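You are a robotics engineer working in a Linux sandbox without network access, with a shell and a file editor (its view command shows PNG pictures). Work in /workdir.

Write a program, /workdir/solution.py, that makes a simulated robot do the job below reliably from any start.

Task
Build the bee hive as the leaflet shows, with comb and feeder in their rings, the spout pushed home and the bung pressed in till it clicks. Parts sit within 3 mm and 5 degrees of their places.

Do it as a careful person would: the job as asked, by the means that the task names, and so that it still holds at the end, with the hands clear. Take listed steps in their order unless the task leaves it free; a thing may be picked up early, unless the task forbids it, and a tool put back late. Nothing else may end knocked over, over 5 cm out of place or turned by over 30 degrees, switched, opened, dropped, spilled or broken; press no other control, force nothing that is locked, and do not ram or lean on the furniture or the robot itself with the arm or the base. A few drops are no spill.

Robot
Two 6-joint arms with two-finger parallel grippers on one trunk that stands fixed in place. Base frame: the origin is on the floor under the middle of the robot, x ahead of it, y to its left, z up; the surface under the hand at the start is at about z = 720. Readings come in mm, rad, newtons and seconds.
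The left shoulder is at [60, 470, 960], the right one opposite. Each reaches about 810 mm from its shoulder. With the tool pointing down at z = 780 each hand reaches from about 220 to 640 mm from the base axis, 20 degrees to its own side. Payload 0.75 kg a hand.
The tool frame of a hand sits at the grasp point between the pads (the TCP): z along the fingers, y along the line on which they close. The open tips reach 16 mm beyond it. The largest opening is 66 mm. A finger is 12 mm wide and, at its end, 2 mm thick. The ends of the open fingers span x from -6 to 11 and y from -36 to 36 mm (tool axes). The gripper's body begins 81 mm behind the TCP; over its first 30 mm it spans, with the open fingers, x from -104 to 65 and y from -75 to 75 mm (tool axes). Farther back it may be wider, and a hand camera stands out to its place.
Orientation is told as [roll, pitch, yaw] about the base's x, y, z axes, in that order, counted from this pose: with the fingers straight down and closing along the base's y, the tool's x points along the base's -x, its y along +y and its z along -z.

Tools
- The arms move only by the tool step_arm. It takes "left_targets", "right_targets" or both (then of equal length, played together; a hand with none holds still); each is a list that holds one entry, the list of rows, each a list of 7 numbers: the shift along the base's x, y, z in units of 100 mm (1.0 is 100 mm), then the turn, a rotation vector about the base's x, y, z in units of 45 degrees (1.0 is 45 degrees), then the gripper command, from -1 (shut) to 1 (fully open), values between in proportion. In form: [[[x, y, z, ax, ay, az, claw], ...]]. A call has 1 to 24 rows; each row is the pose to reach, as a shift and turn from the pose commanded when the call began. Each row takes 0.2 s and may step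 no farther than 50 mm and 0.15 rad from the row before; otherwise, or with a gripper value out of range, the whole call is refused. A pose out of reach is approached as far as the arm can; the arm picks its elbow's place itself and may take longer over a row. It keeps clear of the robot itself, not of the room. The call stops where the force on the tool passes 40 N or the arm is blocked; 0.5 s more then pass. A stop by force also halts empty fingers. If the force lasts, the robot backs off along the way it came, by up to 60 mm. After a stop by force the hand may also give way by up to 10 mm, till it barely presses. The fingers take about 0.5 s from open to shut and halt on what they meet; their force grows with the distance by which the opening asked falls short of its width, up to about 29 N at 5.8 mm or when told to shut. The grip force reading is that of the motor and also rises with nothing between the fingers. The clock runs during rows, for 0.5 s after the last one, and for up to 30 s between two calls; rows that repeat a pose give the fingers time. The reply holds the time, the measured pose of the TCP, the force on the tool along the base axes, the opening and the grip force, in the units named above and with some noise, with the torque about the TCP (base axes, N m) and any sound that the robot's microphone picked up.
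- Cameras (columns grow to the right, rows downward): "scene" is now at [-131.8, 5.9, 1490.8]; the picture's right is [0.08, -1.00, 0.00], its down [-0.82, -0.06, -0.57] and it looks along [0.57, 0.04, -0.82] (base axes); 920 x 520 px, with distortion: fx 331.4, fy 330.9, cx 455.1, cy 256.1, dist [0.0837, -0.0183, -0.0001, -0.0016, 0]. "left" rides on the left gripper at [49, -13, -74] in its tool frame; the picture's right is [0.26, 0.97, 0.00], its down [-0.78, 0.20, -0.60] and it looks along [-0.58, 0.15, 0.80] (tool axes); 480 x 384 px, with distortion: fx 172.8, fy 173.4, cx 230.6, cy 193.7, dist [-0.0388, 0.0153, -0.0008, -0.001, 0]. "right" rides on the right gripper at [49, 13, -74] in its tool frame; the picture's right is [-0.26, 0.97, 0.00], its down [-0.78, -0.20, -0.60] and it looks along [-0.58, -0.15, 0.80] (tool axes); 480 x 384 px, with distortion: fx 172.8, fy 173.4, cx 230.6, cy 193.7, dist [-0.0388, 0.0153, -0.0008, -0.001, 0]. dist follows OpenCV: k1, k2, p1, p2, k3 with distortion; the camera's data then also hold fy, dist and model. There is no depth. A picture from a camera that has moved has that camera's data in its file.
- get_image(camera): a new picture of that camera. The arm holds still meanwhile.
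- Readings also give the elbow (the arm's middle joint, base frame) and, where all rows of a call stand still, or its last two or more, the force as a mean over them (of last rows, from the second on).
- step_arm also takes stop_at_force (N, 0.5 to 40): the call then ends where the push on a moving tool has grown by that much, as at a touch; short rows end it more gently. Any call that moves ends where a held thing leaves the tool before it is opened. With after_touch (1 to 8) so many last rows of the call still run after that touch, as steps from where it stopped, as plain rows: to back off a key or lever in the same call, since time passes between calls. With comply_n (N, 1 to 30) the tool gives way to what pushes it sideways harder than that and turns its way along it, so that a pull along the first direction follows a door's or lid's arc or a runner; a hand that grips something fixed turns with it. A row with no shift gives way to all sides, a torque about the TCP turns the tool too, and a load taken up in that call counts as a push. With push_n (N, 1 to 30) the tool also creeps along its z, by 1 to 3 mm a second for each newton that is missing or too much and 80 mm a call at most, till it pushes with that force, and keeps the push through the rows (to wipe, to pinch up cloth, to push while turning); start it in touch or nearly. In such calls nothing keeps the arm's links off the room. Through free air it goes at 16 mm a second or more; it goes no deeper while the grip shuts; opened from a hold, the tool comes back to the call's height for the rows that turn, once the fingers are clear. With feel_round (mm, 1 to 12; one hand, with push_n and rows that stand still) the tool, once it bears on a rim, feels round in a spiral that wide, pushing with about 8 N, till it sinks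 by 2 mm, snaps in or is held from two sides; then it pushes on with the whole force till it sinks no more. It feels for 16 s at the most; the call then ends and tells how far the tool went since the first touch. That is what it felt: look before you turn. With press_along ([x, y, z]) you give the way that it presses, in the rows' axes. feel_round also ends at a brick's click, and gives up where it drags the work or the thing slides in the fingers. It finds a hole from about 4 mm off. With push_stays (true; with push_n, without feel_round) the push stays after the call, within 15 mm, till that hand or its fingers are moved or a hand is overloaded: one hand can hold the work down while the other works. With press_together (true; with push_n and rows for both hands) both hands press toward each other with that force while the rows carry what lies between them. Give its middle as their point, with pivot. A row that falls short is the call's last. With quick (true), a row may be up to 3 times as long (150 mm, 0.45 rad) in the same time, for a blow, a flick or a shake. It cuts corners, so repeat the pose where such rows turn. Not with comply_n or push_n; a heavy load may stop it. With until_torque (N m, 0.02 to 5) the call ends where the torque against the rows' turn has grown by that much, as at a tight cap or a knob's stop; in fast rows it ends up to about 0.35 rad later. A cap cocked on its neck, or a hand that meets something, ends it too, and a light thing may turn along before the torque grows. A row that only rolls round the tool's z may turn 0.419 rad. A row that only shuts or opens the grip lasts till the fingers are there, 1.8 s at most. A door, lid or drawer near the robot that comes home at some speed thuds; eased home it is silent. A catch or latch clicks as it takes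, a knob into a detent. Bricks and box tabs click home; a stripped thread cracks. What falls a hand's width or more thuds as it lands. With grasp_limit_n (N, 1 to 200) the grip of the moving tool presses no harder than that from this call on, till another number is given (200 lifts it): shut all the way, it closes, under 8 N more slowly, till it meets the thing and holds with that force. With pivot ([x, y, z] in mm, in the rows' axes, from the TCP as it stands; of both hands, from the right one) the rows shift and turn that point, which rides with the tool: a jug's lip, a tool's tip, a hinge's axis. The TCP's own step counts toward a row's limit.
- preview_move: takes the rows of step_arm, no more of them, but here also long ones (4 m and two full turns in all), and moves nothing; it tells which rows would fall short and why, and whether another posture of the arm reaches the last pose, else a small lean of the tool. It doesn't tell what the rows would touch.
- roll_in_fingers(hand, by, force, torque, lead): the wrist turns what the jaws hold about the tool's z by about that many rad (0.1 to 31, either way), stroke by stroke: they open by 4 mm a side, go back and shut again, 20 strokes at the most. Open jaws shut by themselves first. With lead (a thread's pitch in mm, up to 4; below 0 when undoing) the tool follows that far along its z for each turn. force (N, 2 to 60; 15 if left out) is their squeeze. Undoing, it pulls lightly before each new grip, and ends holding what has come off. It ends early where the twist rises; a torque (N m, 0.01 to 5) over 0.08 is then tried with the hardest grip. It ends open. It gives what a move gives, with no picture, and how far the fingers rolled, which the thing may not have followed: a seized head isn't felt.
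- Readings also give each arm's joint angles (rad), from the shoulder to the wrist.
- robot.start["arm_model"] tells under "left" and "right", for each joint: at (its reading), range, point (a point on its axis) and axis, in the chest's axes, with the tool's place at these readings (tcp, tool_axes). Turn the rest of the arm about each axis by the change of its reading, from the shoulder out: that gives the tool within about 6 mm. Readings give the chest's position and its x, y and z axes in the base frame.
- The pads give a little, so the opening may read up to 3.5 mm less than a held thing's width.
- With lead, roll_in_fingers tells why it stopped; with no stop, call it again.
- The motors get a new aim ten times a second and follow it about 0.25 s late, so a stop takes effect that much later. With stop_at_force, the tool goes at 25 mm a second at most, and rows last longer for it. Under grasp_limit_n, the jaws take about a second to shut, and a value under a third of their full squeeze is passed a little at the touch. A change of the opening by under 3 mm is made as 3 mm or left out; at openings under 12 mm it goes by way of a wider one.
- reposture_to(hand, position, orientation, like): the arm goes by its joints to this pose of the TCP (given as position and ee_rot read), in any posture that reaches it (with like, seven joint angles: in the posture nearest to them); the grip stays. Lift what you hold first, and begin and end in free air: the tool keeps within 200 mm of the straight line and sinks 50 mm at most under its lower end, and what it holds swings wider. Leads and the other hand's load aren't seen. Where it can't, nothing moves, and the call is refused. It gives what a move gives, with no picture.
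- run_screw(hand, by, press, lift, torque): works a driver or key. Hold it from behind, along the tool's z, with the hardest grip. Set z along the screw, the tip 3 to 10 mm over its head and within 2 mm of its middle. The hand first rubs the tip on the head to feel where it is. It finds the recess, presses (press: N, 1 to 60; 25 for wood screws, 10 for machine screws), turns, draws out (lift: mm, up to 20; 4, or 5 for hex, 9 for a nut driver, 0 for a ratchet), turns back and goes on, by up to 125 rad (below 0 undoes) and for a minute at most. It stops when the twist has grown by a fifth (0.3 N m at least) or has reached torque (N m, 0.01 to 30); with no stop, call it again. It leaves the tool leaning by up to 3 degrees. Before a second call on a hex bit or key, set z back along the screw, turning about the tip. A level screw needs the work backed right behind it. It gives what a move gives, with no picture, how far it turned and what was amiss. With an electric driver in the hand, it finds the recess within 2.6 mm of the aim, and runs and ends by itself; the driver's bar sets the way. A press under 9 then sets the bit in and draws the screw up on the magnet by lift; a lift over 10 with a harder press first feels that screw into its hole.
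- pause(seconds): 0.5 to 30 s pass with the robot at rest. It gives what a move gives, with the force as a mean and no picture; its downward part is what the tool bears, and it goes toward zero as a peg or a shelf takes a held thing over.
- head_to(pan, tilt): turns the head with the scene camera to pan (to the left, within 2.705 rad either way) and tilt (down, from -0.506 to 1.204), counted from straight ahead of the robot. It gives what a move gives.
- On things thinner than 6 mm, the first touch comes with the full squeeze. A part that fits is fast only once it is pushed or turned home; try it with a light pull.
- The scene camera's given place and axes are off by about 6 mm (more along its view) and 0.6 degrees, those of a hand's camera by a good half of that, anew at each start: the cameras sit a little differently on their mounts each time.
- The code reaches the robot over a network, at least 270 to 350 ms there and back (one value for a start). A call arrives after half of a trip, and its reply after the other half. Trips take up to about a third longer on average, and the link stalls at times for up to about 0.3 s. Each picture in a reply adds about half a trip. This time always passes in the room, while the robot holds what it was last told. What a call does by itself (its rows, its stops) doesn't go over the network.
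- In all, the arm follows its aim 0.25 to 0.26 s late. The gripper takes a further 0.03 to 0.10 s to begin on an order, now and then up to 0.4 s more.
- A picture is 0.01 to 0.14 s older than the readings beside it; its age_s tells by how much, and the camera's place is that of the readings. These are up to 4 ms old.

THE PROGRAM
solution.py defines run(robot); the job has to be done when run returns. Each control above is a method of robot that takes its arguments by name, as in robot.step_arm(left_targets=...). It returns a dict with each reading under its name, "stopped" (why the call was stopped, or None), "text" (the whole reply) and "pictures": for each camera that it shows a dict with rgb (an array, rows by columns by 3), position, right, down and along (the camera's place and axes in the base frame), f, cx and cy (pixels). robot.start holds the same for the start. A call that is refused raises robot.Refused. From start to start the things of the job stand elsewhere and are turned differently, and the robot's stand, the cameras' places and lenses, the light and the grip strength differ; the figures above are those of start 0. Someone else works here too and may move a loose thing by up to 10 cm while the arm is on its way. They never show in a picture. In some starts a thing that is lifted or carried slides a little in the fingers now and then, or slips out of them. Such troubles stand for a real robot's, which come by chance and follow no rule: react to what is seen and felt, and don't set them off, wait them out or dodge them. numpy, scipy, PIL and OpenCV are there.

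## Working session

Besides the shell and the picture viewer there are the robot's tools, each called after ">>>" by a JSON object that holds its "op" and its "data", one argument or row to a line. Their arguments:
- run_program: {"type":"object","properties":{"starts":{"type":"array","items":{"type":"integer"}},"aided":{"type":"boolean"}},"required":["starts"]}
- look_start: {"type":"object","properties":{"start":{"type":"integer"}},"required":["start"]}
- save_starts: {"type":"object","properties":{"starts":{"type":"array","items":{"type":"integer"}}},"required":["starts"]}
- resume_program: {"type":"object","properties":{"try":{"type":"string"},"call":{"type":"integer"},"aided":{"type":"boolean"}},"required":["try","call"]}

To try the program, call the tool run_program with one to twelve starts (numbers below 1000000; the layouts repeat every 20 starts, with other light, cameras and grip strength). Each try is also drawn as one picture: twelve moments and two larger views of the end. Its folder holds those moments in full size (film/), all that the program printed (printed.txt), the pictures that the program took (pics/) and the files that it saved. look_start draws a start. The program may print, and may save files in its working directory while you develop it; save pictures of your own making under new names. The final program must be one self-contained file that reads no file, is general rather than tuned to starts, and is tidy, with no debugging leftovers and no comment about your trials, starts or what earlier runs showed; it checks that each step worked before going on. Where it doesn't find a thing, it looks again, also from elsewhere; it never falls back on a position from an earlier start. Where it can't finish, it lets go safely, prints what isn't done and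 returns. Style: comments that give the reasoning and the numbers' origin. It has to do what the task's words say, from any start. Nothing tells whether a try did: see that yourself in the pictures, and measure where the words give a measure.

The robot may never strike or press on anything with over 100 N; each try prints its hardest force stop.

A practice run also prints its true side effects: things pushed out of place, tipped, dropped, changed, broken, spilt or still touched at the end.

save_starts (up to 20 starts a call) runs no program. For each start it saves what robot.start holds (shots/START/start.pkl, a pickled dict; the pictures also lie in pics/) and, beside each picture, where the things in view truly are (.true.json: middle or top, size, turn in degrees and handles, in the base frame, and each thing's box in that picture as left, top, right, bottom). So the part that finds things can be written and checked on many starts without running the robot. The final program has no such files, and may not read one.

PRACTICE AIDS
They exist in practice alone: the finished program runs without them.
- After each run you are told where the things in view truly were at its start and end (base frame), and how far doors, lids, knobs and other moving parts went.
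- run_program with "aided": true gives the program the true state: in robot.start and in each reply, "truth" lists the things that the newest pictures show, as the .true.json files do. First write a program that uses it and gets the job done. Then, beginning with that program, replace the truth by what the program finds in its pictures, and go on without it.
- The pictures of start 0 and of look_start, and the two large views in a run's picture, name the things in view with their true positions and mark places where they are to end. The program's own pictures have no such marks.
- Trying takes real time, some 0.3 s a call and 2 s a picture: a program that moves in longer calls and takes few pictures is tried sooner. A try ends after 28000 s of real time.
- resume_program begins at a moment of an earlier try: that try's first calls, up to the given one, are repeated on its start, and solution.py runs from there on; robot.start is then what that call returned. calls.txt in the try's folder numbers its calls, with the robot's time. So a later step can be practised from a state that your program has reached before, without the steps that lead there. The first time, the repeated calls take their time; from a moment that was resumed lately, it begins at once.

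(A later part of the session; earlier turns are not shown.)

```bash
cd /workdir/src; sed -n 1,470p g_job.py
```

```text
# ---------------------------------------------------------------- the job

# On what and where each part belongs, in the leaflet's order. The frames are 60,
# 45, 40 and 40 high, and a honey frame's bottom is 5 thick. Every part goes in
# along its own -z.
SEATS = {
    'comb': ('floor', shift(0, 0, FLOOR_H)),
    'blue frame': ('floor', shift(0, 0, FLOOR_H)),
    'spout': ('blue frame', shift(0, SPOUT_SHANK - HALF, HOLE_Z) @ turn(X, 90) @ turn(Z, 90)),
    'green frame': ('blue frame', shift(0, 0, 60)),
    'first yellow frame': ('green frame', shift(0, 0, 45)),
    'second yellow frame': ('first yellow frame', shift(0, 0, 40)),
    'feeder': ('second yellow frame', shift(0, 0, 5)),
    'lid': ('second yellow frame', shift(0, 0, 40)),
    'bung': ('lid', shift(0, 0, LID_H - BUNG_SHANK)),
}
# How far before its seat a part first meets the ring, the pegs or the hole.
GUIDE = dict.fromkeys(SEATS, PEG_H) | {'comb': 5, 'feeder': 4, 'spout': SPOUT_SHANK, 'bung': BUNG_SHANK}
# From how far before its seat it is brought straight in, clear of the comb and the walls.
BEFORE = {name: GUIDE[name] + 19 for name in SEATS} | {'blue frame': 45, 'feeder': 55}
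LEANS = range(-50, 51, 10)
AROUND = range(0, 360, 20)
ATTEMPTS = 6
Plan = collections.namedtuple('Plan', 'cost side grasp goal')
FOUND = 0.2     # the least search score that is worth a closer look


def grasp(point, azimuth, lean):
    """The tool's pose with its pads at this point.

    It leans about the line on which the fingers close, so the pads stay upright.
    """
    return shift(*point) @ turn(Z, azimuth) @ turn(Y, lean) @ DOWN @ inv(PAD)


def tiptoe(point, azimuth, lean):
    """Like grasp(), with the fingertips' lowest spot at the point."""
    corner = FINGER[-1, 1] * np.clip(lean / 20, -1, 1)
    return shift(0, 0, FINGER[-1, 1] * abs(np.sin(lean * DEG)) - corner * np.sin(lean * DEG)) @ \
        grasp(point, azimuth, lean) @ shift(corner, 0, -8)


def grasps(name):
    """The ways to hold a part, in its own frame, and its width between the pads."""
    if name == 'lid':       # by a batten, the tips 2.5 mm over the plate
        return [grasp((0, y, LID_H + 10.5), azimuth, lean)
                for y in (-49.3, 49.3) for azimuth in (0, 180) for lean in LEANS], 18
    if name == 'floor':     # across its ring, only to drag it
        return [tiptoe((0, 0, FLOOR_H), azimuth, lean) for azimuth in AROUND for lean in LEANS[1:-1]], 62
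    if SHAPES[name].round:
        # The pads' heights keep the tips off the rings and the lid, or off the ground when it is upturned.
        z, upturned, width = {'comb': (17.5, 12, 48), 'feeder': (19, 12, 33),
                              'bung': (21.5, 15, 27.6), 'spout': (37, 27, 22)}[name]
        ways = [grasp((0, 0, z), azimuth, lean) for azimuth in AROUND for lean in LEANS]
        if name == 'spout':     # from behind by its rear half, leaving the shank free
            ways = [grasp((1, 0, z), azimuth, sign * lean)
                    for azimuth, sign in ((0, 1), (180, -1)) for lean in range(40, 81, 10)]
        return ways + [grasp((0, 0, upturned), azimuth, lean)
                       for azimuth in AROUND for lean in (-140, -130, 130, 140)], width
    # By a wall; a peg fits between the pads. Leaning far, the hand moves off the next wall.
    z = SHAPES[name].edges[:, 2].max() - PEG_H - 17
    return [turn(Z, wall) @ shift(0, -PEG_X, z) @ turn(Z, azimuth)
            @ grasp((-0.5 * (lean - np.clip(lean, -30, 30)), 0, 0), 0, lean)
            for wall in (0, 90, 180, 270) for azimuth in (0, 180) for lean in LEANS], HALF - INNER


def from_above(T):
    """Whether the tool leans by 53 degrees at most, with its pads side by side."""
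    return T[2, 2] < -0.6 and abs(T[2, 1]) < 0.5


def alike(name, T):
    """The poses in which a part is as well placed as in T."""
    if name in ('blue frame', 'floor'):
        return [T]
    return [T @ turn(Z, angle) for angle in (AROUND if SHAPES[name].round else (0, 180))]


def nearest(name, T, goal):
    """The goal turned about its axis as near to the pose T as serves equally well."""
    if SHAPES[name].round:
        return goal @ turn(Z, heading((inv(goal) @ T)[:3, 0]))
    return max(alike(name, goal), key=lambda G: G[:3, 0] @ T[:3, 0])


def miss(name, T, goal):
    """The offset along the goal's axes and the degrees by which a part misses it."""
    D = inv(nearest(name, T, goal)) @ T
    return (inv(goal) @ T)[:3, 3], norm(rotvec(D[:3, :3])) / DEG


class Job(Rig):

    def __init__(self, robot):
        super().__init__(robot)
        self.built = []
        self.inspected = set()      # loose parts seen from near by since they last moved
        self.source = {}            # where each part was last picked up; only these may have toppled
        self.fallen = set()         # those that may have, and were not made sure of since
        self.chocks = None          # the spout's pose in its chocks
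        self.views = 0

    # -- finding the parts

    def loose(self):
        return [name for name in self.world.parts() if name not in BOARDS and not self.world.parent[name]]

    def lay_out(self, name, T):
        self.world.put(name, None, T, spread(5, 4))
        self.world.slip(name, 11)
        self.inspected.discard(name)

    def mistrust(self, name):
        """Allows that a part has been knocked about. If it is round, it may have toppled."""
        self.world.loosen(name, spread(5, 3))
        if SHAPES[name].round and name in self.source:
            self.fallen.add(name)

    def overview(self):
        """Parks the arms and brings the layout up to date from the scene camera."""
        world = self.world
        for side in SIDES:
            self.park(side)
        picture = self.picture('scene')
        if 'scene camera' not in world.local:
            world.put('scene camera', None, picture.told, spread(6, 0.6))
        new = []
        for name in SHAPES:
            if world.parent.get(name) or (name == 'floor' and self.built) or name in self.fallen:
                continue
            score = 0
            if name in world.local:
                sight, T = world.sight(picture, name), world.relative('scene camera', name)[0]
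                score = sight.match(T, 2)[0]
                if score > 2 * FOUND or sight.edges(T)[1] < 0.6 or name in BOARDS or world.aloft(name):
                    continue
            found = world.search(picture, name)
            if found and found[0][0] > max(FOUND, 1.5 * score):
                self.lay_out(name, found[0][1])
                new.append(name)
        for name in new:
            world.stand(name)
            world.track(picture, name)

    def look_for(self, picture, name, circles=()):
        """Searches a picture for a loose part and keeps the find that fits best; tells whether one did."""
        world, before, handled = self.world, self.world.__dict__, name in self.source
        poses = [T for score, T in world.search(picture, name, circles, handled)[:4] if score > FOUND]
        if handled and name in ('spout', 'bung') and SEATS[name][0] in self.built:
            poses.append(world.pose(SEATS[name][0]) @ SEATS[name][1] @ shift(0, 0, GUIDE[name] / 2))
        finds = [(FOUND, before)]
        for T in poses:
            world.__dict__ = copy.deepcopy(before)
            self.lay_out(name, T)
            world.stand(name)
            if world.track(picture, name, True):
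                T = world.relative(f'{picture.camera} camera', name)[0]
                finds.append((world.sight(picture, name).match(T, 1)[0], world.__dict__))
        world.__dict__ = max(finds, key=first)[1]
        return world.__dict__ is not before

    def spot(self, picture, name, untwin=False):
        """Finds a loose part in a hand's picture, also if it has been moved."""
        world = self.world
        if name != 'floor' and world.aloft(name):
            self.see_hive(picture, (1, 5))
        return ((name not in self.fallen and world.track(picture, name, untwin))
                or self.look_for(picture, name, [(world.pose(name)[:3, 3], 130)]))

    def inspect(self, name, side):
        """Looks at a part from near by; tells whether it is there.

        The blue frame is seen from its front or back. A fallen part may rest in any
        way, which a chance pattern can mimic, so two views have to agree on it.
        """
        world, shape, fallen = self.world, SHAPES[name], name in self.fallen
        for count in range(4):
            T = world.pose(name)
            centre, azimuths, elevations = apply(T, shape.centre), range(0, 360, 30), (60, 75, 45)
            if name == 'blue frame':
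                azimuths = [heading(T[:3, 0]) + a + b for a in (-90, 90) for b in (-35, 0, 35)]
                elevations = (50, 40)
            # Rolling the wrist from view to view sets its errors apart from the camera's.
            self.views += 1
            roll, twirl = (0, 1.3, -1.3)[self.views % 3], (0.5, -0.5)[self.views % 2]
            last = heading(world.pose(f'{side} camera')[:3, 3] - centre)

            def cost(q, azimuth):
                return (0.4 * abs(q[5] - roll) + 0.5 * abs(q[3] - twirl)
                        + 2 * (fallen and abs(wrap(azimuth - last)) < 50))

            q = self.viewpoint(side, centre, np.array([130, 165, 210]) + shape.radius, azimuths, elevations,
                               cost, room=25 + 3 * np.sqrt(world.doubt(None, side)[:3, :3].trace() / 3))
            if q is None:
                return False
            self.travel(side, q, FULL_OPENING)
            if not self.spot(self.picture(side), name, untwin=True):
                return False
            D = inv(T) @ world.pose(name)
            change = norm(apply(D, shape.centre) - shape.centre)
            agreed = count and change < 8 and D[2, 2] > 0.94 if fallen else change < 40
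            if agreed and (name != 'blue frame' or abs(D[0, 0]) > 0.8):
                self.inspected.add(name)
                self.fallen.discard(name)
                return True
        return False

    def nearer_side(self, name):
        middle = np.mean(self.world.area(), 0)[1]
        return 'left' if self.world.pose(name)[1, 3] > middle else 'right'

    def inspect_anyhow(self, name):
        side = self.nearer_side(name)
        for side in (side, other_side(side)):
            self.park(other_side(side))
            if self.inspect(name, side):
                return True
        return False

    def wide_views(self):
        """Pictures of the whole table: from the head, then from each hand at two places."""
        for side in SIDES:
            self.park(side)
        yield self.picture('scene')
        low, high = self.world.area()
        for side, share in zip(np.repeat(SIDES, 2), (0.85, 0.6, 0.15, 0.4)):
            self.park(other_side(side))
            target = np.r_[low + (0.5, share) * (high - low), TABLE_Z]
            q = self.viewpoint(side, target, (330, 400), AROUND, (75, 60), lambda *_: 0)
            if q is not None:
                self.travel(side, q, FULL_OPENING)
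                yield self.picture(side)

    def make_sure_of(self, name):
        """Sees a part from near by. If it isn't where it seemed, searches the table for it."""
        world = self.world
        if name in self.inspected or (name in world.local and self.inspect_anyhow(name)):
            return
        world.forget(name)
        self.mistrust(name)
        for picture in self.wide_views():
            if self.look_for(picture, name) and self.inspect_anyhow(name):
                return
            world.forget(name)
        raise Setback(f'the {name} is nowhere to be seen')

    def survey(self):
        """Finds all parts. Seeing each from near by also calibrates the arms."""
        if not all(board in self.world.local for board in BOARDS):
            raise Setback('the two boards are not to be seen')
        for side in SIDES:
            for name in self.loose():
                if name == 'floor' or (self.nearer_side(name) == side and name not in self.inspected):
                    self.inspect(name, side)
            self.park(side)
        for name in ('floor', *SEATS):
            self.make_sure_of(name)
        self.chocks = self.world.pose('spout')

    def see_hive(self, picture, slides=(0,)):
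        """Fits the hive's top parts that show well; tells whether any did."""
        world = self.world
        names = [name for name in ['floor'] + self.built if not SHAPES[name].round][::-1][:3]
        shown = [name for name in names if len(world.sight(picture, name).edges(
            world.relative(f'{picture.camera} camera', name)[0])[0]) > 20]
        return world.follow(picture, shown, 'floor', slides)

    def find_hive(self, side):
        """Measures the hive anew with a hand that has a clear view. A touch may have shoved it."""
        if not self.see_hive(self.picture(side), (1, 5, 15, 30)):
            raise Setback('the hive is not where it was')

    def see(self, side, name):
        """Fits the hive and a part on it or on its way there; tells whether the part showed."""
        picture = self.picture(side)
        self.see_hive(picture)
        return self.world.follow(picture, [name], name, (0, 4, 8))

    # -- taking hold

    def plan(self, name, ways, goals=(), before=0 * Z, ignore=(), here=None, sides=SIDES):
        """The hand and grasp that serve best where the part is, at one of the goals and before it, or None."""
        here, (choices, width) = self.world.pose(name) if here is None else here, ways
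        options = []
        for side, (index, G) in itertools.product(sides, enumerate(choices)):
            if not from_above(here @ G):
                continue
            take = [inverse(side, here @ G @ shift(0, 0, -back)) for back in (0, 25, 55)]
            cost = max(map(strain, take)) + 1.5 * (1 + (here @ G)[2, 2])
            for goal in goals or [here]:
                if cost < np.inf and from_above(goal @ G):
                    give = [inverse(side, T @ G) for T in (goal, shift(*before) @ goal)]
                    options.append((cost + max(map(strain, give)), side, index, take, give, goal))
        obstacles = {side: self.obstacles(side, [name, *ignore, *sides]) for side in sides}
        itself = Solids([(here, SHAPES[name].solids)])
        good, room_here, opening = [], {}, min(width + 20, FULL_OPENING) if width else 0
        for cost, side, index, take, give, goal in sorted(options, key=first):
            if cost == np.inf or (good and cost > min(good, key=first).cost):
                break
            if (side, index) not in room_here:
                room_here[side, index] = min(self.clearance(side, take, obstacles[side], opening),
                                             self.clearance(side, take[:1], itself, opening) + 4)
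            room = room_here[side, index]
            if room > 2.5:
                room = min(room, self.clearance(side, give, obstacles[side], min(width + 12, opening)))
            if room > 2.5:
                good.append(Plan(cost + 0.1 * max(0, 9 - room), side, choices[index], goal))
        return min(good, key=first, default=None)

    def access(self, name, ways, **options):
        """The hand and grasp for working on a part where it is."""
        plan = self.plan(name, ways, **options)
        if not plan:
            raise Setback(f'no way to get at the {name}')
        return plan.side, plan.grasp

    def reach(self, side, name, G, opening, near=24, tolerance=1.5):
        """Brings the hand to so near before the grasp G, looking at the part last thing."""
        world = self.world
        self.park(other_side(side))
        self.travel(side, inverse(side, world.pose(name) @ G @ shift(0, 0, -55)), opening)
        planned, seen = world.pose(name) @ G, True
        if world.parent[name]:
            self.find_hive(side)
        else:
            world.slip(name, 1)
            seen = self.spot(self.picture(side), name)
        T = world.pose(name) @ G
        if not seen or distance_apart(T, planned) > 25:
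            raise Setback(f'the {name} is not where it was')
        self.slide(side, T @ shift(0, 0, -near))
        self.settle(side, T @ shift(0, 0, -near), world.pose(side)[:3, 3], (tolerance, tolerance, 2.5))
        return T

    def shut(self, side, name, width, force=200):
        self.source[name] = self.world.pose(name)
        self.grip(side, 0, force)
        if not width - 5 < self.world.opening[side] < width + 3:
            self.mistrust(name)
            raise Setback(f'the fingers missed the {name}')

    def pick(self, side, name, G):
        world, width = self.world, grasps(name)[1]
        T = self.reach(side, name, G, min(width + 20, FULL_OPENING))
        self.slide(side, T, 8)
        self.settle(side, T, world.pose(side)[:3, 3], (1.2, 1.2, 1.5))
        self.shut(side, name, width)
        world.pinch(name, side, G)
        self.lift(side, 25)

    def let_go(self, side, name, parent, rise=35):
        self.grip(side, min(grasps(name)[1] + 12, FULL_OPENING))
        self.world.attach(name, parent, spread(2, 2))
        self.lift(side, rise)

    def tool_for(self, name, goal):
        """The tool's pose that puts the held part at the goal."""
        T = self.world.pose(name)
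        if T[:3, 0] @ goal[:3, 0] > 0.97:       # a round part needn't be turned the last bit
            goal = nearest(name, T, goal)
        return goal @ inv(self.world.local[name])

    def set_down(self, side, name, goal):
        world = self.world
        self.travel(side, inverse(side, shift(0, 0, 25) @ self.tool_for(name, goal)))
        world.follow(self.picture(side), [name], name, (2, 4, 8))
        T = self.tool_for(name, goal)
        self.slide(side, shift(0, 0, 8) @ T)
        self.slide(side, shift(0, 0, -1.5) @ T, 4, free=False)
        self.let_go(side, name, None)
        world.loosen(name, spread(2, 2))
        world.stand(name)
        self.inspected.discard(name)

    def free_places(self, name, keep_off=(), rest=0):
        """Places on level ground away from the other parts and these points, first those near the site.

        Each is a list of the poses in which the part can rest there.
        """
        world, shape, site = self.world, SHAPES[name], self.site()[:3, 3]
        rest, groups = shape.rests[rest], world.groups((name, *BOARDS, *SIDES))
        keep_off = [*keep_off, world.pose('floor')[:3, 3]]
        groups += [(world.pose(board), SHAPES[board].solids[1:]) for board in BOARDS]
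        groups += [(shift(*point), [post(0, 0, 115, 0, 40)]) for point in keep_off]
        groups.append((self.chocks, [post(0, 0, 35, 0, 110)]))      # room to grasp the spout from behind
        others, size = Solids(groups), norm(apply(rest, shape.skin)[:, :2]).max()
        low, high = world.area()
        spots = []
        for point in grid(*map(np.arange, low + (45 + size, 130), high - (110, 130), (15, 15)), [0]):
            room = others.distance(point[None] + (TABLE_Z + 24) * Z, 200)[0] - size
            heights = {world.ground(name, shift(*point + 12 * np.array([x, y, 0])) @ rest)
                       for x in (-1, 1) for y in (-1, 1) if room > 8}
            if len(heights) == 1 and None not in heights:
                point[2] = heights.pop()
                spots.append((norm(point - site) - 4 * min(room, 55), shift(*point)))
        chosen = []
        for _, F in sorted(spots, key=first):
            if all(norm(F[:3, 3] - other[:3, 3]) > 60 for other in chosen):
                chosen.append(F)
                yield [F @ turn(Z, angle) @ rest @ turn(Z, roll)
                       for angle in AROUND[::2] for roll in (AROUND if lying(rest) else [0])]

    def relocate(self, name, places):
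        """Moves a part to the handiest of the first few places in reach; tells whether there was one."""
        plans = filter(None, (self.plan(name, grasps(name), goals, 25 * Z) for goals in places if goals))
        plan = min(itertools.islice(plans, 5), key=first, default=None)
        if plan:
            self.pick(plan.side, name, plan.grasp)
            self.set_down(plan.side, name, plan.goal)
        return bool(plan)

    def make_room(self, name, ways):
        """Sets a part's nearest neighbours aside while they leave no way to grasp it."""
        world, here = self.world, self.world.pose(name)[:3, 3]
        others = set(self.loose()) - {name, 'floor', 'spout'}
        for other in sorted(others, key=lambda other: norm(world.pose(other)[:3, 3] - here))[:2]:
            if not self.plan(name, ways) and self.plan(name, ways, ignore=others):
                self.make_sure_of(other)
                self.relocate(other, self.free_places(other, [here]))

    def make_handy(self, name, goals, before):
        """Plans a part's way to one of the goals.

        While no grasp serves both ends, the part is turned where it stands, or set
        down where one does. Failing that it is stood up, or first laid on its side.
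        """
        world, shape, ways = self.world, SHAPES[name], grasps(name)

        def handy(places):
            return ([T for T in poses if self.plan(name, ways, goals, before, here=T)] for poses in places)

        for _ in range(4):
            self.make_room(name, ways)
            plan = self.plan(name, ways, goals, before)
            if plan:
                return plan
            turned = [world.pose(name) @ turn(Z, angle) for angle in (90, 180, 270)]
            stopovers = [] if shape.round or world.aloft(name) else [handy([turned])]
            stopovers += [handy(self.free_places(name))] if world.pose(name)[2, 2] > -0.7 else []
            stopovers += [self.free_places(name, rest=rest) for rest in range(len(shape.rests))[:2]]
            if not any(self.relocate(name, places) for places in stopovers):
                break
            self.make_sure_of(name)
        raise Setback(f'no way to bring the {name} to its place')

    # -- the floor

    def site(self):
        """Where the floor is to lie: between the boards, near the table's front edge.

        There both arms reach the top of the hive. The entrance faces the left
        shoulder, so that this arm pushes the spout straight away from itself.
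        """
        centre = np.mean([self.world.pose(board)[:3, 3] for board in BOARDS], 0) - 80 * X
        return shift(*centre[:2], TABLE_Z) @ turn(Z, heading(SHOULDER['left'] - centre) + 90)

    def clear_site(self):
        """Sets the small parts aside that lie in the floor's way or next to the site."""
        site = self.site()
        way = np.linspace(apply(self.world.pose('floor'), SHAPES['floor'].centre), site[:3, 3], 8)
        keep_off = np.vstack([way, apply(site, -45 * Y)])
        for name in ('feeder', 'bung', 'comb'):
            if norm(keep_off - self.world.pose(name)[:3, 3]).min() < 112 + SHAPES[name].radius:
                self.make_sure_of(name)
                if not self.relocate(name, self.free_places(name, keep_off)):
                    raise Setback(f'no better place for the {name}')

    def plan_drag(self, goal):
        """The hand, grasp and course that bring the floor nearest to the goal."""
        world, shape = self.world, SHAPES['floor']
```

```bash
cd /workdir/src; sed -n 470,940p g_job.py
```

```text
        world, shape = self.world, SHAPES['floor']
        here, middle = world.pose('floor'), shift(*shape.centre)
        A, B = here @ middle, goal @ middle
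        way, angle = B[:3, 3] - A[:3, 3], wrap(heading(B[:3, 0]) - heading(A[:3, 0]))
        solids = Solids(world.groups(('floor', *SIDES)))
        skin = np.vstack([box_edges(solid, 12)[:, :3] for solid in shape.solids[-2:]])
        turns = [angle * share for share in (1, 0.75, 0.5, 0.3, 0.15, 0)]
        turns += [-np.sign(angle) * step for step in (90, 60, 30)] if abs(angle) > 120 else []
        courses = []
        for share, degrees in itertools.product((1, 0.5, 0), turns):
            left = (1 - share) * norm(way) + min(abs(wrap(angle - degrees)), 170) * 0.9
            course = [shift(*share * way * min(1, 1.5 * s)) @ A @ turn(Z, degrees * s) @ inv(middle)
                      for s in np.linspace(0, 1, 13)]
            rooms = [solids.distance(apply(T, skin)).min() for T in course]
            if (share or degrees) and min(rooms) > min(5, rooms[0] - 0.5):
                courses.append((left, course))
        starts = [(side, G) for side, G in itertools.product(SIDES, grasps('floor')[0])
                  if strain(inverse(side, here @ G @ shift(0, 0, -55))) < np.inf]
        for _, course in sorted(courses, key=first):
            options = []
            for side, G in starts:
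                path = [inverse(side, T @ G) for T in course[::2]]
                cost = max(map(strain, path))
                if cost < 2 and np.abs(np.diff(path, axis=0)).max() < 0.9:
                    options.append((cost + 4 * (1 + G[2, 2]), side, G, path))
            for _, side, G, path in sorted(options, key=first)[:40]:
                if self.clearance(side, path, self.obstacles(side, ['floor', *SIDES]), FULL_OPENING) > 10:
                    return side, G, course
        raise Setback('no way to move the floor')

    def lay_floor(self):
        """Drags the floor to the site by its ring, in as many grasps as the turn takes."""
        world, goal = self.world, self.site()
        for _ in range(6):
            self.make_sure_of('floor')
            offset, degrees = miss('floor', world.pose('floor'), goal)
            if norm(offset) < 15 and degrees < 8:
                return
            side, G, course = self.plan_drag(goal)
            # The ring is only 4 mm narrower than the open fingers, and 5 mm high.
            T = self.reach(side, 'floor', G, FULL_OPENING, near=10, tolerance=0.8)
            self.slide(side, shift(0, 0, -1.5) @ T, 4, free=False)
            self.shut(side, 'floor', grasps('floor')[1])
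            world.attach('floor', side, spread(1, 1))
            poses = [T @ G for T in course]
            self.drive(side, [q for A, B in zip(poses, poses[1:]) for q in straight(side, A, B, 25)], False, 1)
            self.grip(side, FULL_OPENING)
            world.attach('floor', None, spread(3, (2, 2, 8)))
            world.stand('floor')
            self.inspected.discard('floor')
            self.lift(side, 40)
            self.inspect('floor', side)
        raise Setback('the floor does not get to its place')

    # -- building

    def watch(self, side, name, goal, tools):
        """Puts this hand's camera where it sees the part go in, clear of the other's poses."""
        world, worker, width = self.world, other_side(side), grasps(name)[1]
        more = [group for T in tools for group in arm_solids(worker, inverse(worker, T), width + 12)]
        more += [(goal @ shift(0, 0, z), SHAPES[name].solids) for z in (0, 45)]
        screen = Solids(more[:3] + world.groups((name, *SIDES)))
        skin, mount = apply(goal @ shift(0, 0, 5), SHAPES[name].skin[::3]), world.local[f'{side} camera']

        def cost(q, _):
            return 2 * screen.hide(skin, (forward(side, q) @ mount)[:3, 3]).mean()

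        q = self.viewpoint(side, apply(goal, SHAPES[name].centre),
                           np.array([130, 160, 200, 240]) + SHAPES[name].radius, AROUND,
                           (50, 60, 40) if name == 'feeder' else (30, 40, 20), cost, more)
        if q is None:
            raise NoWay(f'no view of the place for the {name}')
        self.travel(side, q, FULL_OPENING)
        self.find_hive(side)

    def seat(self, name):
        """Where the part belongs, turned as near to how it is as serves equally well."""
        base, T = SEATS[name]
        return nearest(name, self.world.pose(name), self.world.pose(base) @ T)

    def to_go(self, name):
        return (inv(self.seat(name)) @ self.world.pose(name))[:3, 3]

    def sticks(self, name):
        """Whether a push fit is in its hole, so that a pull would take the hive along."""
        if name not in ('spout', 'bung') or SEATS[name][0] not in self.built:
            return False
        offset, degrees = miss(name, self.world.pose(name), self.seat(name))
        return -4 < offset[2] < {'spout': SPOUT_SHANK + 0.5, 'bung': BUNG_SHANK - 3}[name] \
            and norm(offset[:2]) < 6 and degrees < 15

    def seated(self, name):
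        """Whether the estimate has a part in its seat.

        Pegs and rings allow no in-between: a part that is down is in its place, and one
        that misses stands some 5 mm too high. So the limits across can be generous.
        """
        offset, degrees = miss(name, self.world.pose(name), self.seat(name))
        across, angle = (4.5, 7) if SHAPES[name].round else (7, 4.5)
        return abs(offset[2]) < 2.7 and norm(offset[:2]) < across and degrees < angle

    def tool_at(self, name, depth, rise=0):
        """The tool's pose that holds the part so far before its seat."""
        return shift(0, 0, rise) @ self.seat(name) @ shift(0, 0, depth) @ inv(self.world.local[name])

    def fetch(self, name):
        """Brings a part before its seat, with the other hand watching. Gives the carrying hand."""
        world, base, before = self.world, SEATS[name][0], BEFORE[name]
        goal = self.seat(name) @ shift(0, 0, 4 * (name == 'bung'))      # the fingers don't follow it home
        _, side, G, goal = self.make_handy(name, alike(name, goal), before * goal[:3, 2])
        seat, watcher = inv(world.pose(base)) @ goal, other_side(side)
        self.pick(side, name, G)
        tools = [goal @ shift(0, 0, z) @ G for z in (0, GUIDE[name], before)]

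        def carry():
            self.travel(side, inverse(side, world.pose(base) @ seat @ shift(0, 0, before) @ G))

        try:    # the hive is best seen before the part hides it
            self.watch(watcher, name, goal, tools)
            carry()
        except NoWay:
            self.park(watcher)
            carry()
            self.watch(watcher, name, goal, tools)
        if not self.look_again(side, name) | self.see(side, name):
            raise Setback(f'the {name} is not to be seen in the hand')
        return side

    def touch(self, side, name, lead):
        """Lowers a part 4 mm into its guide. If it stands on top, that presses but lightly.

        Gives by how much it has landed aside. The arm errs alike each time, so
        the next try aims off by the lead.
        """
        self.slide(side, shift(*lead) @ self.tool_at(name, GUIDE[name] + 5), 4)
        self.see(other_side(side), name)
        self.slide(side, shift(*lead) @ self.tool_at(name, GUIDE[name] - 4), 2, free=False)
        return (self.world.pose(name) - self.seat(name))[:3, 3] * (1, 1, 0)

    def rub(self, side, name, reach):
        """Strokes a part round its seat while the arm's spring bears on it, so that it drops in."""
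        T, seat = self.world.pose(name), self.seat(name)
        middle = np.r_[(seat - T)[:2, 3], 50 * rotvec(seat[:3, :3] @ T[:3, :3].T)[2]]
        point = self.world.local[name][:3, 3]
        self.command(side, [stroked(side, self.aim[side], point, middle + stroke) for stroke in spiral(reach)])
        self.world.slip('floor', reach / 2)

    def look_again(self, side, name):
        """Measures a held part anew, as it may have slid; tells whether the watching hand saw it."""
        self.world.slip(name, 1.5)
        self.world.slip('floor', 1.5)
        return self.see(other_side(side), name)

    def draw_back(self, side, name):
        self.lift(side, GUIDE[name] + 15 - self.to_go(name)[2])
        self.see(side, name)
        self.see(other_side(side), name)

    def lower(self, side, name):
        """Puts a part that fits loosely into its ring or onto its pegs."""
        on_top, lead = GUIDE[name] - 2.3, 0 * Z
        for _ in range(5):
            lead = lead - 0.7 * self.touch(side, name, lead)
            for reach in (3.5, 6):
                if self.to_go(name)[2] > on_top:
                    self.rub(side, name, reach)
            if self.to_go(name)[2] < on_top:
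                self.slide(side, self.tool_at(name, -1.5), 3, free=False)
                if self.to_go(name)[2] > 1.5:
                    self.slide(side, self.tool_at(name, -3), free=False)
                    self.rub(side, name, 2.5)
            self.look_again(side, name)
            if self.seated(name):
                return
            self.draw_back(side, name)
        raise Setback(f'the {name} does not go into its place')

    def push_backed(self, side):
        """Pushes the held spout on while the other hand's shut fingertips back the hive from behind."""
        world, helper = self.world, other_side(side)
        view, inward = world.joints(helper), -self.seat('spout')[:3, 2]
        # At the spout's height, or the frame would tip. The fingers taper, so they have to lean well back.
        choices = [grasp((0, HALF + 4, HOLE_Z), azimuth, lean) @ shift(0, 0, -8)
                   for azimuth in range(0, 360, 15) for lean in LEANS if abs(lean) > 25]
        plan = self.plan('blue frame', (choices, 0), sides=[helper])
        if not plan:
            raise NoWay('no hand to back the hive with')
        T = world.pose('blue frame') @ plan.grasp
        self.travel(helper, inverse(helper, shift(*15 * inward) @ T @ shift(0, 0, -15)), 0)
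        self.slide(helper, shift(*6 * inward) @ T, 8)
        self.slide(helper, T, 3, free=False)
        poses = {hand: world.pose(hand) for hand in SIDES}
        # By turns, so that the two pushes never differ by more than friction takes up.
        for hand, force in ((side, 5), (helper, 8), (side, 13), (side, 5), (helper, 0), (side, 0)):
            self.press(hand, poses[hand], force, inward if hand == side else -inward)
        self.slide(helper, shift(*20 * inward) @ world.pose(helper) @ shift(0, 0, -40))
        self.travel(helper, view, FULL_OPENING)

    def start_spout(self, side):
        """Sets the spout's nose into the entrance, where it sticks.

        It has to come within 0.7 mm, finer than the arm can aim. So it is drawn
        down the wall in a zigzag of 0.6 mm pitch, while the arm's spring bears on it.
        The light hive gives way to a push, so a miss feels like a hit. But if the
        nose is in, the hive follows when the hand draws back.
        """
        world, watcher, heights = self.world, other_side(side), np.linspace(3.6, -1.8, 10).repeat(2)

        def move(way):
            self.slide(side, shift(*way * self.seat('spout')[:3, 2]) @ world.pose(side), 2, free=False)

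        def measure():
            world.loosen('floor', spread((2, 6, 0), (0, 0, 2)))
            self.find_hive(watcher)

        for _ in range(5):
            self.slide(side, self.tool_at('spout', SPOUT_SHANK + 4, heights[0]), 4)
            self.see(side, 'spout')
            self.slide(side, self.tool_at('spout', SPOUT_SHANK - 4, heights[0]), 2, free=False)
            across = 2.5 * self.seat('spout')[:3, 1] * (1, 1, 0)
            self.wiggle(side, [self.tool_at('spout', SPOUT_SHANK - 6.5 + 0.7 * height, height) for height in heights],
                        world.pose('spout')[:3, 3], itertools.cycle([across, across, -across, -across]))
            measure()
            with contextlib.suppress(NoWay):
                self.push_backed(side)
            move(7)
            measure()
            if self.sticks('spout'):
                move(-3)
                return measure()
        raise Setback('the spout does not find the entrance')

    def start_bung(self, side):
        """Sets the bung into its hole, with no more force than the pads are sure to pass on.

        Pressed or rubbed on the rim it would tip in the fingers, so a miss is lifted and aimed anew.
        """
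        self.clicked, lead = False, 0 * Z
        for _ in range(8):
            aside = self.touch(side, 'bung', lead)
            T, lead = self.world.pose(side), lead - 0.7 * aside
            for force in (5, 11, 0) if norm(aside) < 2.2 else ():
                if force < 10 or self.to_go('bung')[2] < BUNG_SHANK - 3:
                    self.press(side, T, force)
            self.look_again(side, 'bung')
            if self.clicked or self.sticks('bung'):
                return
            self.draw_back(side, 'bung')
            if miss('bung', self.world.pose('bung'), self.seat('bung'))[1] > 15:
                break
        raise Setback('the bung does not find its hole')

    def push_bung(self):
        """Presses on the bung's head with the shut fingertips, ever harder till it clicks."""
        world = self.world
        top = SEATS['bung'][1][2, 3] + BUNG_H + max(self.to_go('bung')[2], 0)
        choices = [tiptoe((0, 0, top), azimuth, lean) for azimuth in AROUND for lean in LEANS[1:-1]]
        side, G = self.access('lid', (choices, 0), ignore=['bung'])
        T = self.reach(side, 'lid', G, 0, near=8)
        self.slide(side, shift(0, 0, -2) @ T, 4, free=False)
        for force in range(12, 34, 3):
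            # The click comes 2 mm before the end. At a reading of 40 N the robot would stop.
            clicked = self.clicked
            self.press(side, T, force, reach=2.5 * (force > 12))
            if clicked or self.reply[f'{side}_wrist_force'][2] > 34:
                break
        self.press(side, T, 0)
        self.lift(side, 45)
        self.grip(side, FULL_OPENING)
        if not self.clicked:
            raise Setback('the bung has not clicked')
        world.put('bung', 'lid', SEATS['bung'][1], spread((0.5, 0.5, 1.5), 1))
        self.look_over('bung', [side])

    def look_over(self, name, sides):
        self.world.slip('floor', 1)
        if not any([self.see(side, name) for side in sides]):
            raise Setback(f'the {name} is not to be seen in its place')

    def release(self, side, name):
        self.let_go(side, name, SEATS[name][0], BEFORE[name] + 5)
        self.look_over(name, (side, other_side(side)))

    def draw_spout(self):
        """Slides the spout back, since the chocks beside it leave no room for a deep grasp."""
        world = self.world
        if norm((world.pose('spout') - self.chocks)[:3, 3]) > 10:
            return
        # The chocks reach up to its axis. The tips rest on them, and pinch lightly.
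        ways = [inv(IN_CHOCKS) @ tiptoe((-8, 0, 12), azimuth, lean) for azimuth in (0, 180) for lean in LEANS], 10
        self.make_room('spout', ways)
        side, G = self.access('spout', ways)
        T = self.reach(side, 'spout', G, 29, near=14, tolerance=0.9)
        self.slide(side, shift(0, 0, -2) @ T, 4, free=False)
        self.shut(side, 'spout', 22, force=10)
        world.attach('spout', side, spread(0.5, 1))
        axis = world.pose('spout')[:3, 2]
        aim = goal = shift(*17 * axis) @ T
        for _ in range(3):      # the tips' friction on the chocks holds the hand back
            self.slide(side, aim, 4, free=False)
            short = (goal - world.pose(side))[:3, 3] @ axis
            if short < 2.5:
                break
            aim = shift(*short * axis) @ aim
        self.let_go(side, 'spout', None)
        world.loosen('spout', spread(3, 2))
        world.stand('spout')

    def push_spout(self):
        """Pushes the spout home with one finger while the other backs the wall from inside.

        So the light hive bears no net force and stays where it is.
        """
        world = self.world
        home = HALF - INNER + SPOUT_LENGTH - SPOUT_SHANK
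        width = home + max(self.to_go('spout')[2], 0)
        choices = [grasp((0, 6 - INNER - FULL_OPENING / 2, HOLE_Z), azimuth, lean)
                   for azimuth in (0, 180) for lean in LEANS]
        side, G = self.access('blue frame', (choices, width), ignore=['spout'])
        T = self.reach(side, 'blue frame', G, FULL_OPENING, near=28)
        # The inner finger goes down along the wall, for the outer one to clear the spout.
        inward = world.pose('floor')[:3, 1]
        self.slide(side, shift(*-7 * inward) @ T @ shift(0, 0, -28), 3, free=False)
        self.slide(side, shift(*-7 * inward) @ T, 6, free=False)
        for span in (width, home):      # the hand keeps midway between the wall and the spout's end
            self.slide(side, shift(*((FULL_OPENING - span) / 2 - 6) * inward) @ T, 2, free=False)
            self.grip(side, 0)
        left = world.opening[side] - home
        if left < -5:
            raise Setback('the spout is not in the entrance')
        world.put('spout', 'blue frame', SEATS['spout'][1] @ shift(0, 0, max(left, 0)), spread((0.5, 0.5, 1.5), 1))
        self.grip(side, min(home + left + 12, FULL_OPENING))
        self.lift(side, 70)
        world.loosen('floor', spread((3, 3, 0), (0, 0, 2)))
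        self.look_over('spout', [side])

    def confirm(self, name):
        """Takes in that a part sits in its seat, if what was seen allows it."""
        world, (base, seat) = self.world, SEATS[name]
        if not self.seated(name):
            raise Setback(f'the {name} is not seated')
        world.attach(name, base, spread(0, 0))
        seat = nearest(name, world.local[name], seat)

        def measure():
            T, J = world.relative(base, name)
            return twist(inv(T) @ seat), J

        play = 1.2 if name in ('comb', 'feeder') else 0.5
        world.update(measure, spread((play, play, 0.2), (0.2, 0.2, 90 if SHAPES[name].round else 0.5)))
        self.built.append(name)

    def place(self, name):
        self.make_sure_of(name)
        if name == 'spout':
            if not self.sticks(name):
                self.draw_spout()
                side = self.fetch(name)
                self.start_spout(side)
                self.release(side, name)
            self.push_spout()
        elif name == 'bung':
            if not self.sticks(name):
                side = self.fetch(name)
                self.start_bung(side)
                self.release(side, name)
            self.push_bung()
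        elif not self.seated(name):
            side = self.fetch(name)
            self.lower(side, name)
            self.release(side, name)
            if name == 'blue frame':    # only its entrance tells whether it faces the right way
                self.park(other_side(side))
                self.inspect(name, side)
        self.confirm(name)

    # -- the whole

    def drop(self, name):
        """Takes in that a part has left the fingers: it lies on the hive or on the table below."""
        world = self.world
        world.attach(name, None, spread(3, 3))
        self.mistrust(name)
        if SEATS[name][0] in ('floor', *self.built) and norm(self.to_go(name)[:2]) < 15:
            world.local[name] = self.seat(name) @ shift(0, 0, GUIDE[name] / 2)
        else:
            F = world.footprint(name)
            self.lay_out(name, shift(*F[:2, 3], TABLE_Z + BOARD_H / 2) @ turn(Z, heading(F[:3, 0])) @ world.rest(name))

    def put_back(self, side, name):
        """Sets a held part down where it came from, but rather on the table than on the hive."""
        world, source = self.world, self.source[name]
        if 'frame' in name and 4 < world.opening[side] < 12:       # it hangs by a peg
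            pad = apply(inv(world.local[name]), PAD[:3, 3])
            peg = np.sign(pad[0]) * PEG_X, 0, 2 * SHAPES[name].half[2] - PEG_H / 2
            world.put(name, side, world.local[name] @ shift(*pad - peg), spread(3, 8, shift(*peg)))
        self.lift(side, 40)
        with contextlib.suppress(NoWay):
            self.park(other_side(side))
        goals = [source] if source[2, 3] < TABLE_Z + FLOOR_H else []
        for goal in itertools.chain(goals, *itertools.islice(self.free_places(name), 8), [source]):
            with contextlib.suppress(NoWay):
                return self.set_down(side, name, goal)
        raise Setback(f'no place to set the {name} down')

    def free_hands(self):
        """After a setback: puts back what is still held, opens the fingers and draws off."""
        world = self.world
        for side in SIDES:
            name = self.held(side)
            if self.asked[side] > 0:
                continue
            self.take(self.robot.pause(seconds=0.5))
            if name in SEATS and world.opening[side] < 4:
                self.drop(name)
            elif name in SEATS and not self.sticks(name):
                self.put_back(side, name)
                continue
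            elif name:
                world.attach(name, None, spread(4, 4))
            self.grip(side, min(world.opening[side] + 14, FULL_OPENING))
            self.lift(side, 40)
        for name in set(world.parts()) - {*self.built, *BOARDS}:
            if world.parent[name]:
                world.attach(name, None, spread(4, 4))

    def steps(self):
        """The steps in their order, each with what it is to bring about."""
        return [('finding the parts', self.survey), ('making room', self.clear_site),
                ('the floor', self.lay_floor)] + [
            (f'the {name}', functools.partial(self.place, name)) for name in SEATS]

    def begin(self):
        self.take(self.robot.head_to(pan=0.0, tilt=0.8))
        for side in SIDES:
            self.world.track(self.picture(side), side)

    def attempt(self, step):
        """Does a step, after a setback from a fresh look; tells whether it got done."""
        for _ in range(ATTEMPTS):
            try:
                self.free_hands()
                self.overview()
                step()
                return True
            except Exception as setback:    # whatever it was, the hands have to be freed
                print(f'Setback: {setback}')
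                self.inspected.clear()
        return False

    def withdraw(self):
        """Leaves with empty hands, as far as the way is clear."""
        for action in [self.free_hands] * 2 + [functools.partial(self.park, side) for side in SIDES]:
            try:
                action()
            except Exception as setback:
                print(f'Setback: {setback}')


def run(robot):
    job = Job(robot)
    job.begin()
    steps = job.steps()
    while steps and job.attempt(steps[0][1]):
        steps.pop(0)
    job.withdraw()
    print('Not done: ' + ', '.join(map(first, steps)) if steps else 'The hive is built.')
```

```bash
cd /workdir/dev; cat k12.py; cat n.sh; cat t2.py; cat lib.py; cat wrap.py
```

```text
from lib import *
for d in sorted(glob.glob('/workdir/runs/02[2345]_*')):
    R=Run(os.path.basename(d)); calls=[e for e in R.log if e['kind']=='call' and 't' in e['rep'] and 'left_opening' in e['rep']]
    grips={s:None for s in SIDES}; n=0; out=[]
    for a,b in zip(calls,calls[1:]):
        for s in SIDES:
            oa,ob=a['rep'][s+'_opening'],b['rep'][s+'_opening']
            shut=b['f']=='step_arm' and s+'_targets' in b['kw'] and b['kw'][s+'_targets'][0][-1][6]==-1
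            if shut and 'grasp_limit_n' in b['kw'] and ob>5 and oa>ob+3: grips[s]=b; n+=1
            elif grips[s] and ob<oa-3.5 and (shut or s+'_targets' not in b['kw']):
                g=grips[s]; p0,p1=np.array(g['rep'][s+'_position']),np.array(b['rep'][s+'_position'])
                T0={(t['name'],i):t for i,t in enumerate(g['rep'].get('truth',[]))}
                near=min(T0.values(),key=lambda t:norm(np.array(t['centre'])-p0)+(1e3 if 'board' in t['name'] else 0)) if T0 else None
                now=min((t for t in b['rep']['truth'] if t['name']==near['name']),key=lambda t:norm(np.array(t['centre'])[:2]-p1[:2]),default=None) if near else None
                out.append('  call %d %s after %.1fs open %.0f->%.0f rise %.0f away %.0f | %s %s'%(b['n'],s,b['rep']['t']-g['rep']['t'],oa,ob,p1[2]-p0[2],norm((p1-p0)[:2]),near and near['name'],now and (np.array(now['centre'])-near['centre'],now['tilt'],now['yaw']-near['yaw']))); grips[s]=None
            elif not shut and s+'_targets' in b['kw']: grips[s]=None
    print(os.path.basename(d),n,'grips'); print('\n'.join(out)) if out else 0
#!/bin/bash
# n.sh RUN [a b] [all]: notes without the successful tracks
f=$(ls -d /workdir/runs/$1*)/notes.txt
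if [ "$4" = all ]; then grep -v " scene " $f; else grep -v "track scene" $f | grep -v "track.* ok " | grep -v "settle.*True" | grep -v "FAIL met 0.00"; fi | awk -F'[][]' -v a=${2:-0} -v b=${3:-9999} '$2>=a && $2<=b' | sed 's/ r \[0. 0. 0.\] \[0. 0. 0.\]//' | cut -c1-150
"""t2.py run a b side names...: truth per call (parts relative to the floor's ring, in its axes)"""
from lib import *
R=Run(sys.argv[1]); a,b=int(sys.argv[2]),int(sys.argv[3]); S=sys.argv[4]; inv_={v:k for k,v in NAMES.items()}
last=None
for e in R.log:
    if e['kind']=='call' and a<=e['n']<=b:
        rep=e['rep']; tr={t['name']:t for t in rep.get('truth',[])}; out=''
        if 'hive floor' in tr:
            f=tr['hive floor']; F=shift(*f['centre'][:2],0)@turn(Z,f['yaw'])@shift(0,15,0); out+='floor %s y%d t%d'%(np.round(F[:2,3],1),f['yaw'],f['tilt'])
        for k in sys.argv[5:]:
            for t in rep.get('truth',[]):
                if k in t['name']: out+=' | %s %s y%d t%d'%(k,np.round(apply(inv(F),np.array(t['centre'])),1),wrap(t['yaw']-f['yaw']),t['tilt'])
        if e['f']=='get_image' and out==last: continue
        last=out
        print(e['n'],e['f'][:4],e['kw'].get('camera','')[:1],out,*(['|',rep[S+'_position'],rep[S+'_opening'],rep[S+'_wrist_force'],rep.get('heard') or ''] if S+'_position' in rep else []))
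import glob,pickle,json,os,sys,time
src=''.join(open(f).read() for f in sorted(glob.glob('/workdir/src/[a-z]_*.py')))
open('/workdir/dev/built.py','w').write(src)
from built import *
from show import grid as montage
np.set_printoptions(precision=2,suppress=True,linewidth=170)
NAMES={'hive lid':'lid','blue brood frame':'blue frame','green riser frame':'green frame','yellow honey frame':'first yellow frame','hive floor':'floor','brood board':'first board','honey board':'second board','wax comb':'comb','orange feeder':'feeder','entrance spout':'spout','cork bung':'bung'}
def true_poses(things):
    out={}
    for t in things:
        n=NAMES.get(t['name'])
        if n is None: continue
        if n in out: n='second yellow frame'
        T=pose(p=t['centre'])@turn(Z,t['yaw'])
        if n=='spout': T=T@turn(X,90)@turn(Z,90)@shift(0,0,-22)
        else: T=T@shift(0,15 if n=='floor' else 0,-t['size'][2]/2)
        out[n]=T
    return out
def shot(s):
    st=pickle.load(open(f'/workdir/shots/{s}/start.pkl','rb'))
    return st,true_poses(json.load(open(f'/workdir/shots/{s}/pics/000_scene.true.json'))['things'])
def overlay(pic,items,s=2,im=None):
    im=cv2.resize(pic.rgb[:,:,::-1].astype(np.uint8),None,fx=s,fy=s,interpolation=cv2.INTER_CUBIC) if im is None else im
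    for sight,T in items:
        for u in pic.pixels(apply(T,sight.edges(T)[0][:,:3])): cv2.circle(im,tuple(int(round(a*8)) for a in (u+.5)*s-.5),6,(0,255,0),-1,cv2.LINE_AA,3)
    return im
def read_pose(rep,side):
    r,p,y=rep[side+'_ee_rot']; return pose(rot(Z*y)@rot(Y*p)@rot(X*r),rep[side+'_position'])@DOWN
def world_of(st):
    w=World()
    for side in SIDES:
        T=read_pose(st,side); w.read(side,inverse(side,T)); w.opening[side]=st[side+'_opening']
        w.put(side+' camera',side,inv(T)@Picture(side,st['pictures'][side]).told,spread(3,.35))
    return w
class Run:
    def __init__(s,run):
        s.dir=sorted(glob.glob(f'/workdir/runs/{run}*'))[0]; s.log=pickle.load(open(s.dir+'/log.pkl','rb'))
        calls=[e for e in s.log if e['kind']=='call' and 'pic' in e]
        files=[f for f in sorted(glob.glob(s.dir+'/pics/*.png'),key=lambda f:int(os.path.basename(f).split('_')[0])) if not os.path.basename(f).startswith('000_')]
        files=files[len(files)-len(calls):]
        s.pics={e['n']:(e,f) for e,f in zip(calls,files)}
        s.tracks=[e for e in s.log if e['kind']=='track']
    def pic(s,n):
        e,f=s.pics[n]; p=Picture(e['kw']['camera'],dict(e['pic'],rgb=cv2.imread(f)[:,:,::-1])); p.prepare(); return p
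    def world(s,e):
        w=World(); w.__dict__=pickle.loads(e['world']); return w
def crop(im,uv,s,size=400):
    c=(uv.min(0)+uv.max(0))/2*s; h=max((uv.max(0)-uv.min(0)).max()*s*.6,70)
    M=np.array([[size/2/h,0,size/2-c[0]*size/2/h],[0,size/2/h,size/2-c[1]*size/2/h]])
    return cv2.warpAffine(im,M,(size,size),flags=cv2.INTER_AREA)
def job_at(run,step,k=0):
    R=Run(run); e=[e for e in R.log if e['kind']=='state' and e['step']==step][k]
    d=pickle.loads(e['state']); j=Job.__new__(Job); w=World(); w.__dict__=d.pop('world'); j.__dict__.update(d); j.world=w; return j


# ======== development wrapper
import sys, pickle, time, traceback, base64, zlib
np.set_printoptions(precision=2, suppress=True, linewidth=200)
LOG = []; NOTE = []; CALLS = [CALL0]
def note(*a):
    NOTE.append('[%d] ' % CALLS[0] + ' '.join(('%.2f' % x) if isinstance(x, float) else str(x) for x in a))
class Tap:
    def __init__(s, r): s.r = r; s.start = r.start; s.Refused = r.Refused
    def __getattr__(s, k):
        f = getattr(s.r, k)
        def g(**kw):
            rep = f(**kw); CALLS[0] += 1
            LOG.append(dict(kind='call', n=CALLS[0], f=k, kw=kw, rep={a: b for a, b in rep.items() if a != 'pictures'}))
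            if k == 'get_image': LOG[-1]['pic'] = {a: b for a, b in rep['pictures'][kw['camera']].items() if a != 'rgb'}
            for l in rep['text'].split('\n'):
                if any(w in l.lower() for w in ('sound', 'click', 'thud', 'heard', 'microph')): note('SOUND', l[:200])
            if rep.get('stopped'): note('STOPPED', rep['stopped'])
            return rep
        return g
def _spy(cls, name, after):
    f = getattr(cls, name)
    def g(self, *a, **k):
        r = f(self, *a, **k); after(self, r, *a, **k); return r
    setattr(cls, name, g)
_last = {}
_spy(Sight, 'fit', lambda s, r, *a: r[3] >= _last.get('met', 0) and _last.update(met=r[3], T=r[0], share=s.edges(r[0])[1], score=s.match(r[0], 0)[0]))
_upd = World.update
def upd(self, measure, R, gate=np.inf):
    r, H = measure(); _last['chi'] = float(r @ np.linalg.solve(H @ self.P @ H.T + R, r)); _last['r'] = r
    return _upd(self, measure, R, gate)
World.update = upd
_trk = World.track
def trk(self, pic, name, *a):
    _last.clear(); LOG.append(dict(kind='track', n=CALLS[0], name=name, cam=pic.camera, world=pickle.dumps(self.__dict__)))
    ok = _trk(self, pic, name, *a); r = _last.get('r', np.zeros(6)); LOG[-1].update(ok=ok, T=_last.get('T'))
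    note('  track', pic.camera, name, 'ok' if ok else 'FAIL', 'met %.2f sc %.2f sh %.2f chi %.0f' % (_last['met'], _last['score'], _last['share'], _last.get('chi', -1)), 'r', np.round(r[:3], 1), np.round(r[3:] / DEG, 1))
    return ok
World.track = trk
_spy(World, 'search', lambda s, r, pic, name, *a, **k: note('  search', pic.camera, name, [(round(float(x), 2), F[:3, 3].round().tolist(), round(F[2, 2])) for x, F in r[:2]]))
_spy(Rig, 'settle', lambda s, r, side, T, *a, **k: note('  settle', side, r, (s.world.pose(side)[:3, 3] - T[:3, 3]).round(1)))
_spy(Rig, 'grip', lambda s, r, side, *a, **k: note('grip', side, a, s.world.opening[side], s.reply[side + '_gripper_force']))
_spy(Rig, 'press', lambda s, r, side, T, f, *a, **k: note('  press', side, f, (s.world.pose(side) - T)[:3, 3].round(1), s.reply.get(side + '_mean force')))
_spy(Job, 'plan', lambda s, r, name, *a, **k: r and 'here' not in k and note('plan', name, r.side, float(r.cost), 'G', r.grasp[:3, 3].round(), 'z', r.grasp[:3, 2], 'goal', r.goal[:3, 3].round()))
_spy(Job, 'plan_drag', lambda s, r, *a: note('drag', r[0], 'z', r[1][:3, 2], 'to', r[2][-1][:3, 3].round(), heading(r[2][0][:3, 0]), heading(r[2][-1][:3, 0])))
_spy(Job, 'to_go', lambda s, r, name: (NOTE[-1].endswith(str(r.round(1))) or note('  to_go', name, r.round(1))))
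_miss = miss
def miss(name, T, goal):
    r = _miss(name, T, goal); note('  miss', name, r[0].round(1), float(r[1])); return r
_drv = Rig.drive
def drv(self, side, path, *a, **k):
    e = dict(kind='drive', n=CALLS[0], side=side, q0=self.world.q[side].copy(), aim0=self.aim[side].copy(), trim=self.trim[side].copy(), path=path - self.world.error(side), held=self.held(side), free=(a[0] if a else k.get('free', True)))
    try: return _drv(self, side, path, *a, **k)
    finally: e.update(q1=self.world.q[side].copy(), aim1=self.aim[side].copy()); LOG.append(e)
Rig.drive = drv
_cmd = Rig.command
def cmd(self, side, commands, *a, **k):
    e = dict(kind='cmd', n=CALLS[0], side=side, q0=self.world.q[side].copy(), aim=self.aim[side].copy(), trim=self.trim[side].copy(), commands=np.array(commands), held=self.held(side))
    try: return _cmd(self, side, commands, *a, **k)
    finally: e['q1'] = self.world.q[side].copy(); LOG.append(e)
Rig.command = cmd
_sb = Setback.__init__
def sb(self, *a): note('SETBACK', *a); Exception.__init__(self, *a)
Setback.__init__ = sb
def _guard(f):
    def g(*a, **k):
        try: return f(*a, **k)
        except Setback: raise
        except Exception: note('CRASH', traceback.format_exc()[-1200:]); raise
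    return g
for _n in ('free_hands', 'overview', 'survey', 'clear_site', 'lay_floor', 'place'): setattr(Job, _n, functools.wraps(getattr(Job, _n))(_guard(getattr(Job, _n))))
_steps = Job.steps
def steps(self):
    out = []
    for i, (nm, f) in enumerate(_steps(self)):
        def g(f=f, i=i):
            if i > LAST: raise KeyboardInterrupt
            LOG.append(dict(kind='state', n=CALLS[0], step=i, state=pickle.dumps({k: (v.__dict__ if k == 'world' else v) for k, v in self.__dict__.items() if k not in ('robot', 'reply')})))
            note('=== step', i, getattr(f, '__name__', None) or f.args, 't=%.0f cpu=%.0f' % (self.reply['t'], time.process_time())); return f()
        if i >= FIRST: out.append((nm, g))
    return out
Job.steps = steps
if STATE:
    def init(self, robot):
        d = pickle.loads(zlib.decompress(base64.b64decode(STATE))); w = World(); w.__dict__ = d.pop('world'); self.__dict__.update(d); self.world = w; self.robot = robot; self.reply = robot.start
    Job.__init__ = init; Job.begin = lambda s: None
    _ov = Job.overview
    Job.overview = lambda s: _ov(s) if CALLS[0] > CALL0 else None
_run = run
def run(robot):
    t0 = time.time()
    try: _run(Tap(robot))
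    except KeyboardInterrupt: pass
    except Exception: note(traceback.format_exc()[-1500:] if not isinstance(sys.exc_info()[1], Setback) else 'END ' + str(sys.exc_info()[1]))
    open('notes.txt', 'w').write('\n'.join(NOTE) + '\n'); pickle.dump(LOG, open('log.pkl', 'wb'))
    print('real %.0f s, cpu %.0f s, calls %d' % (time.time() - t0, time.process_time(), CALLS[0]), '|', NOTE[-1][-300:])
```

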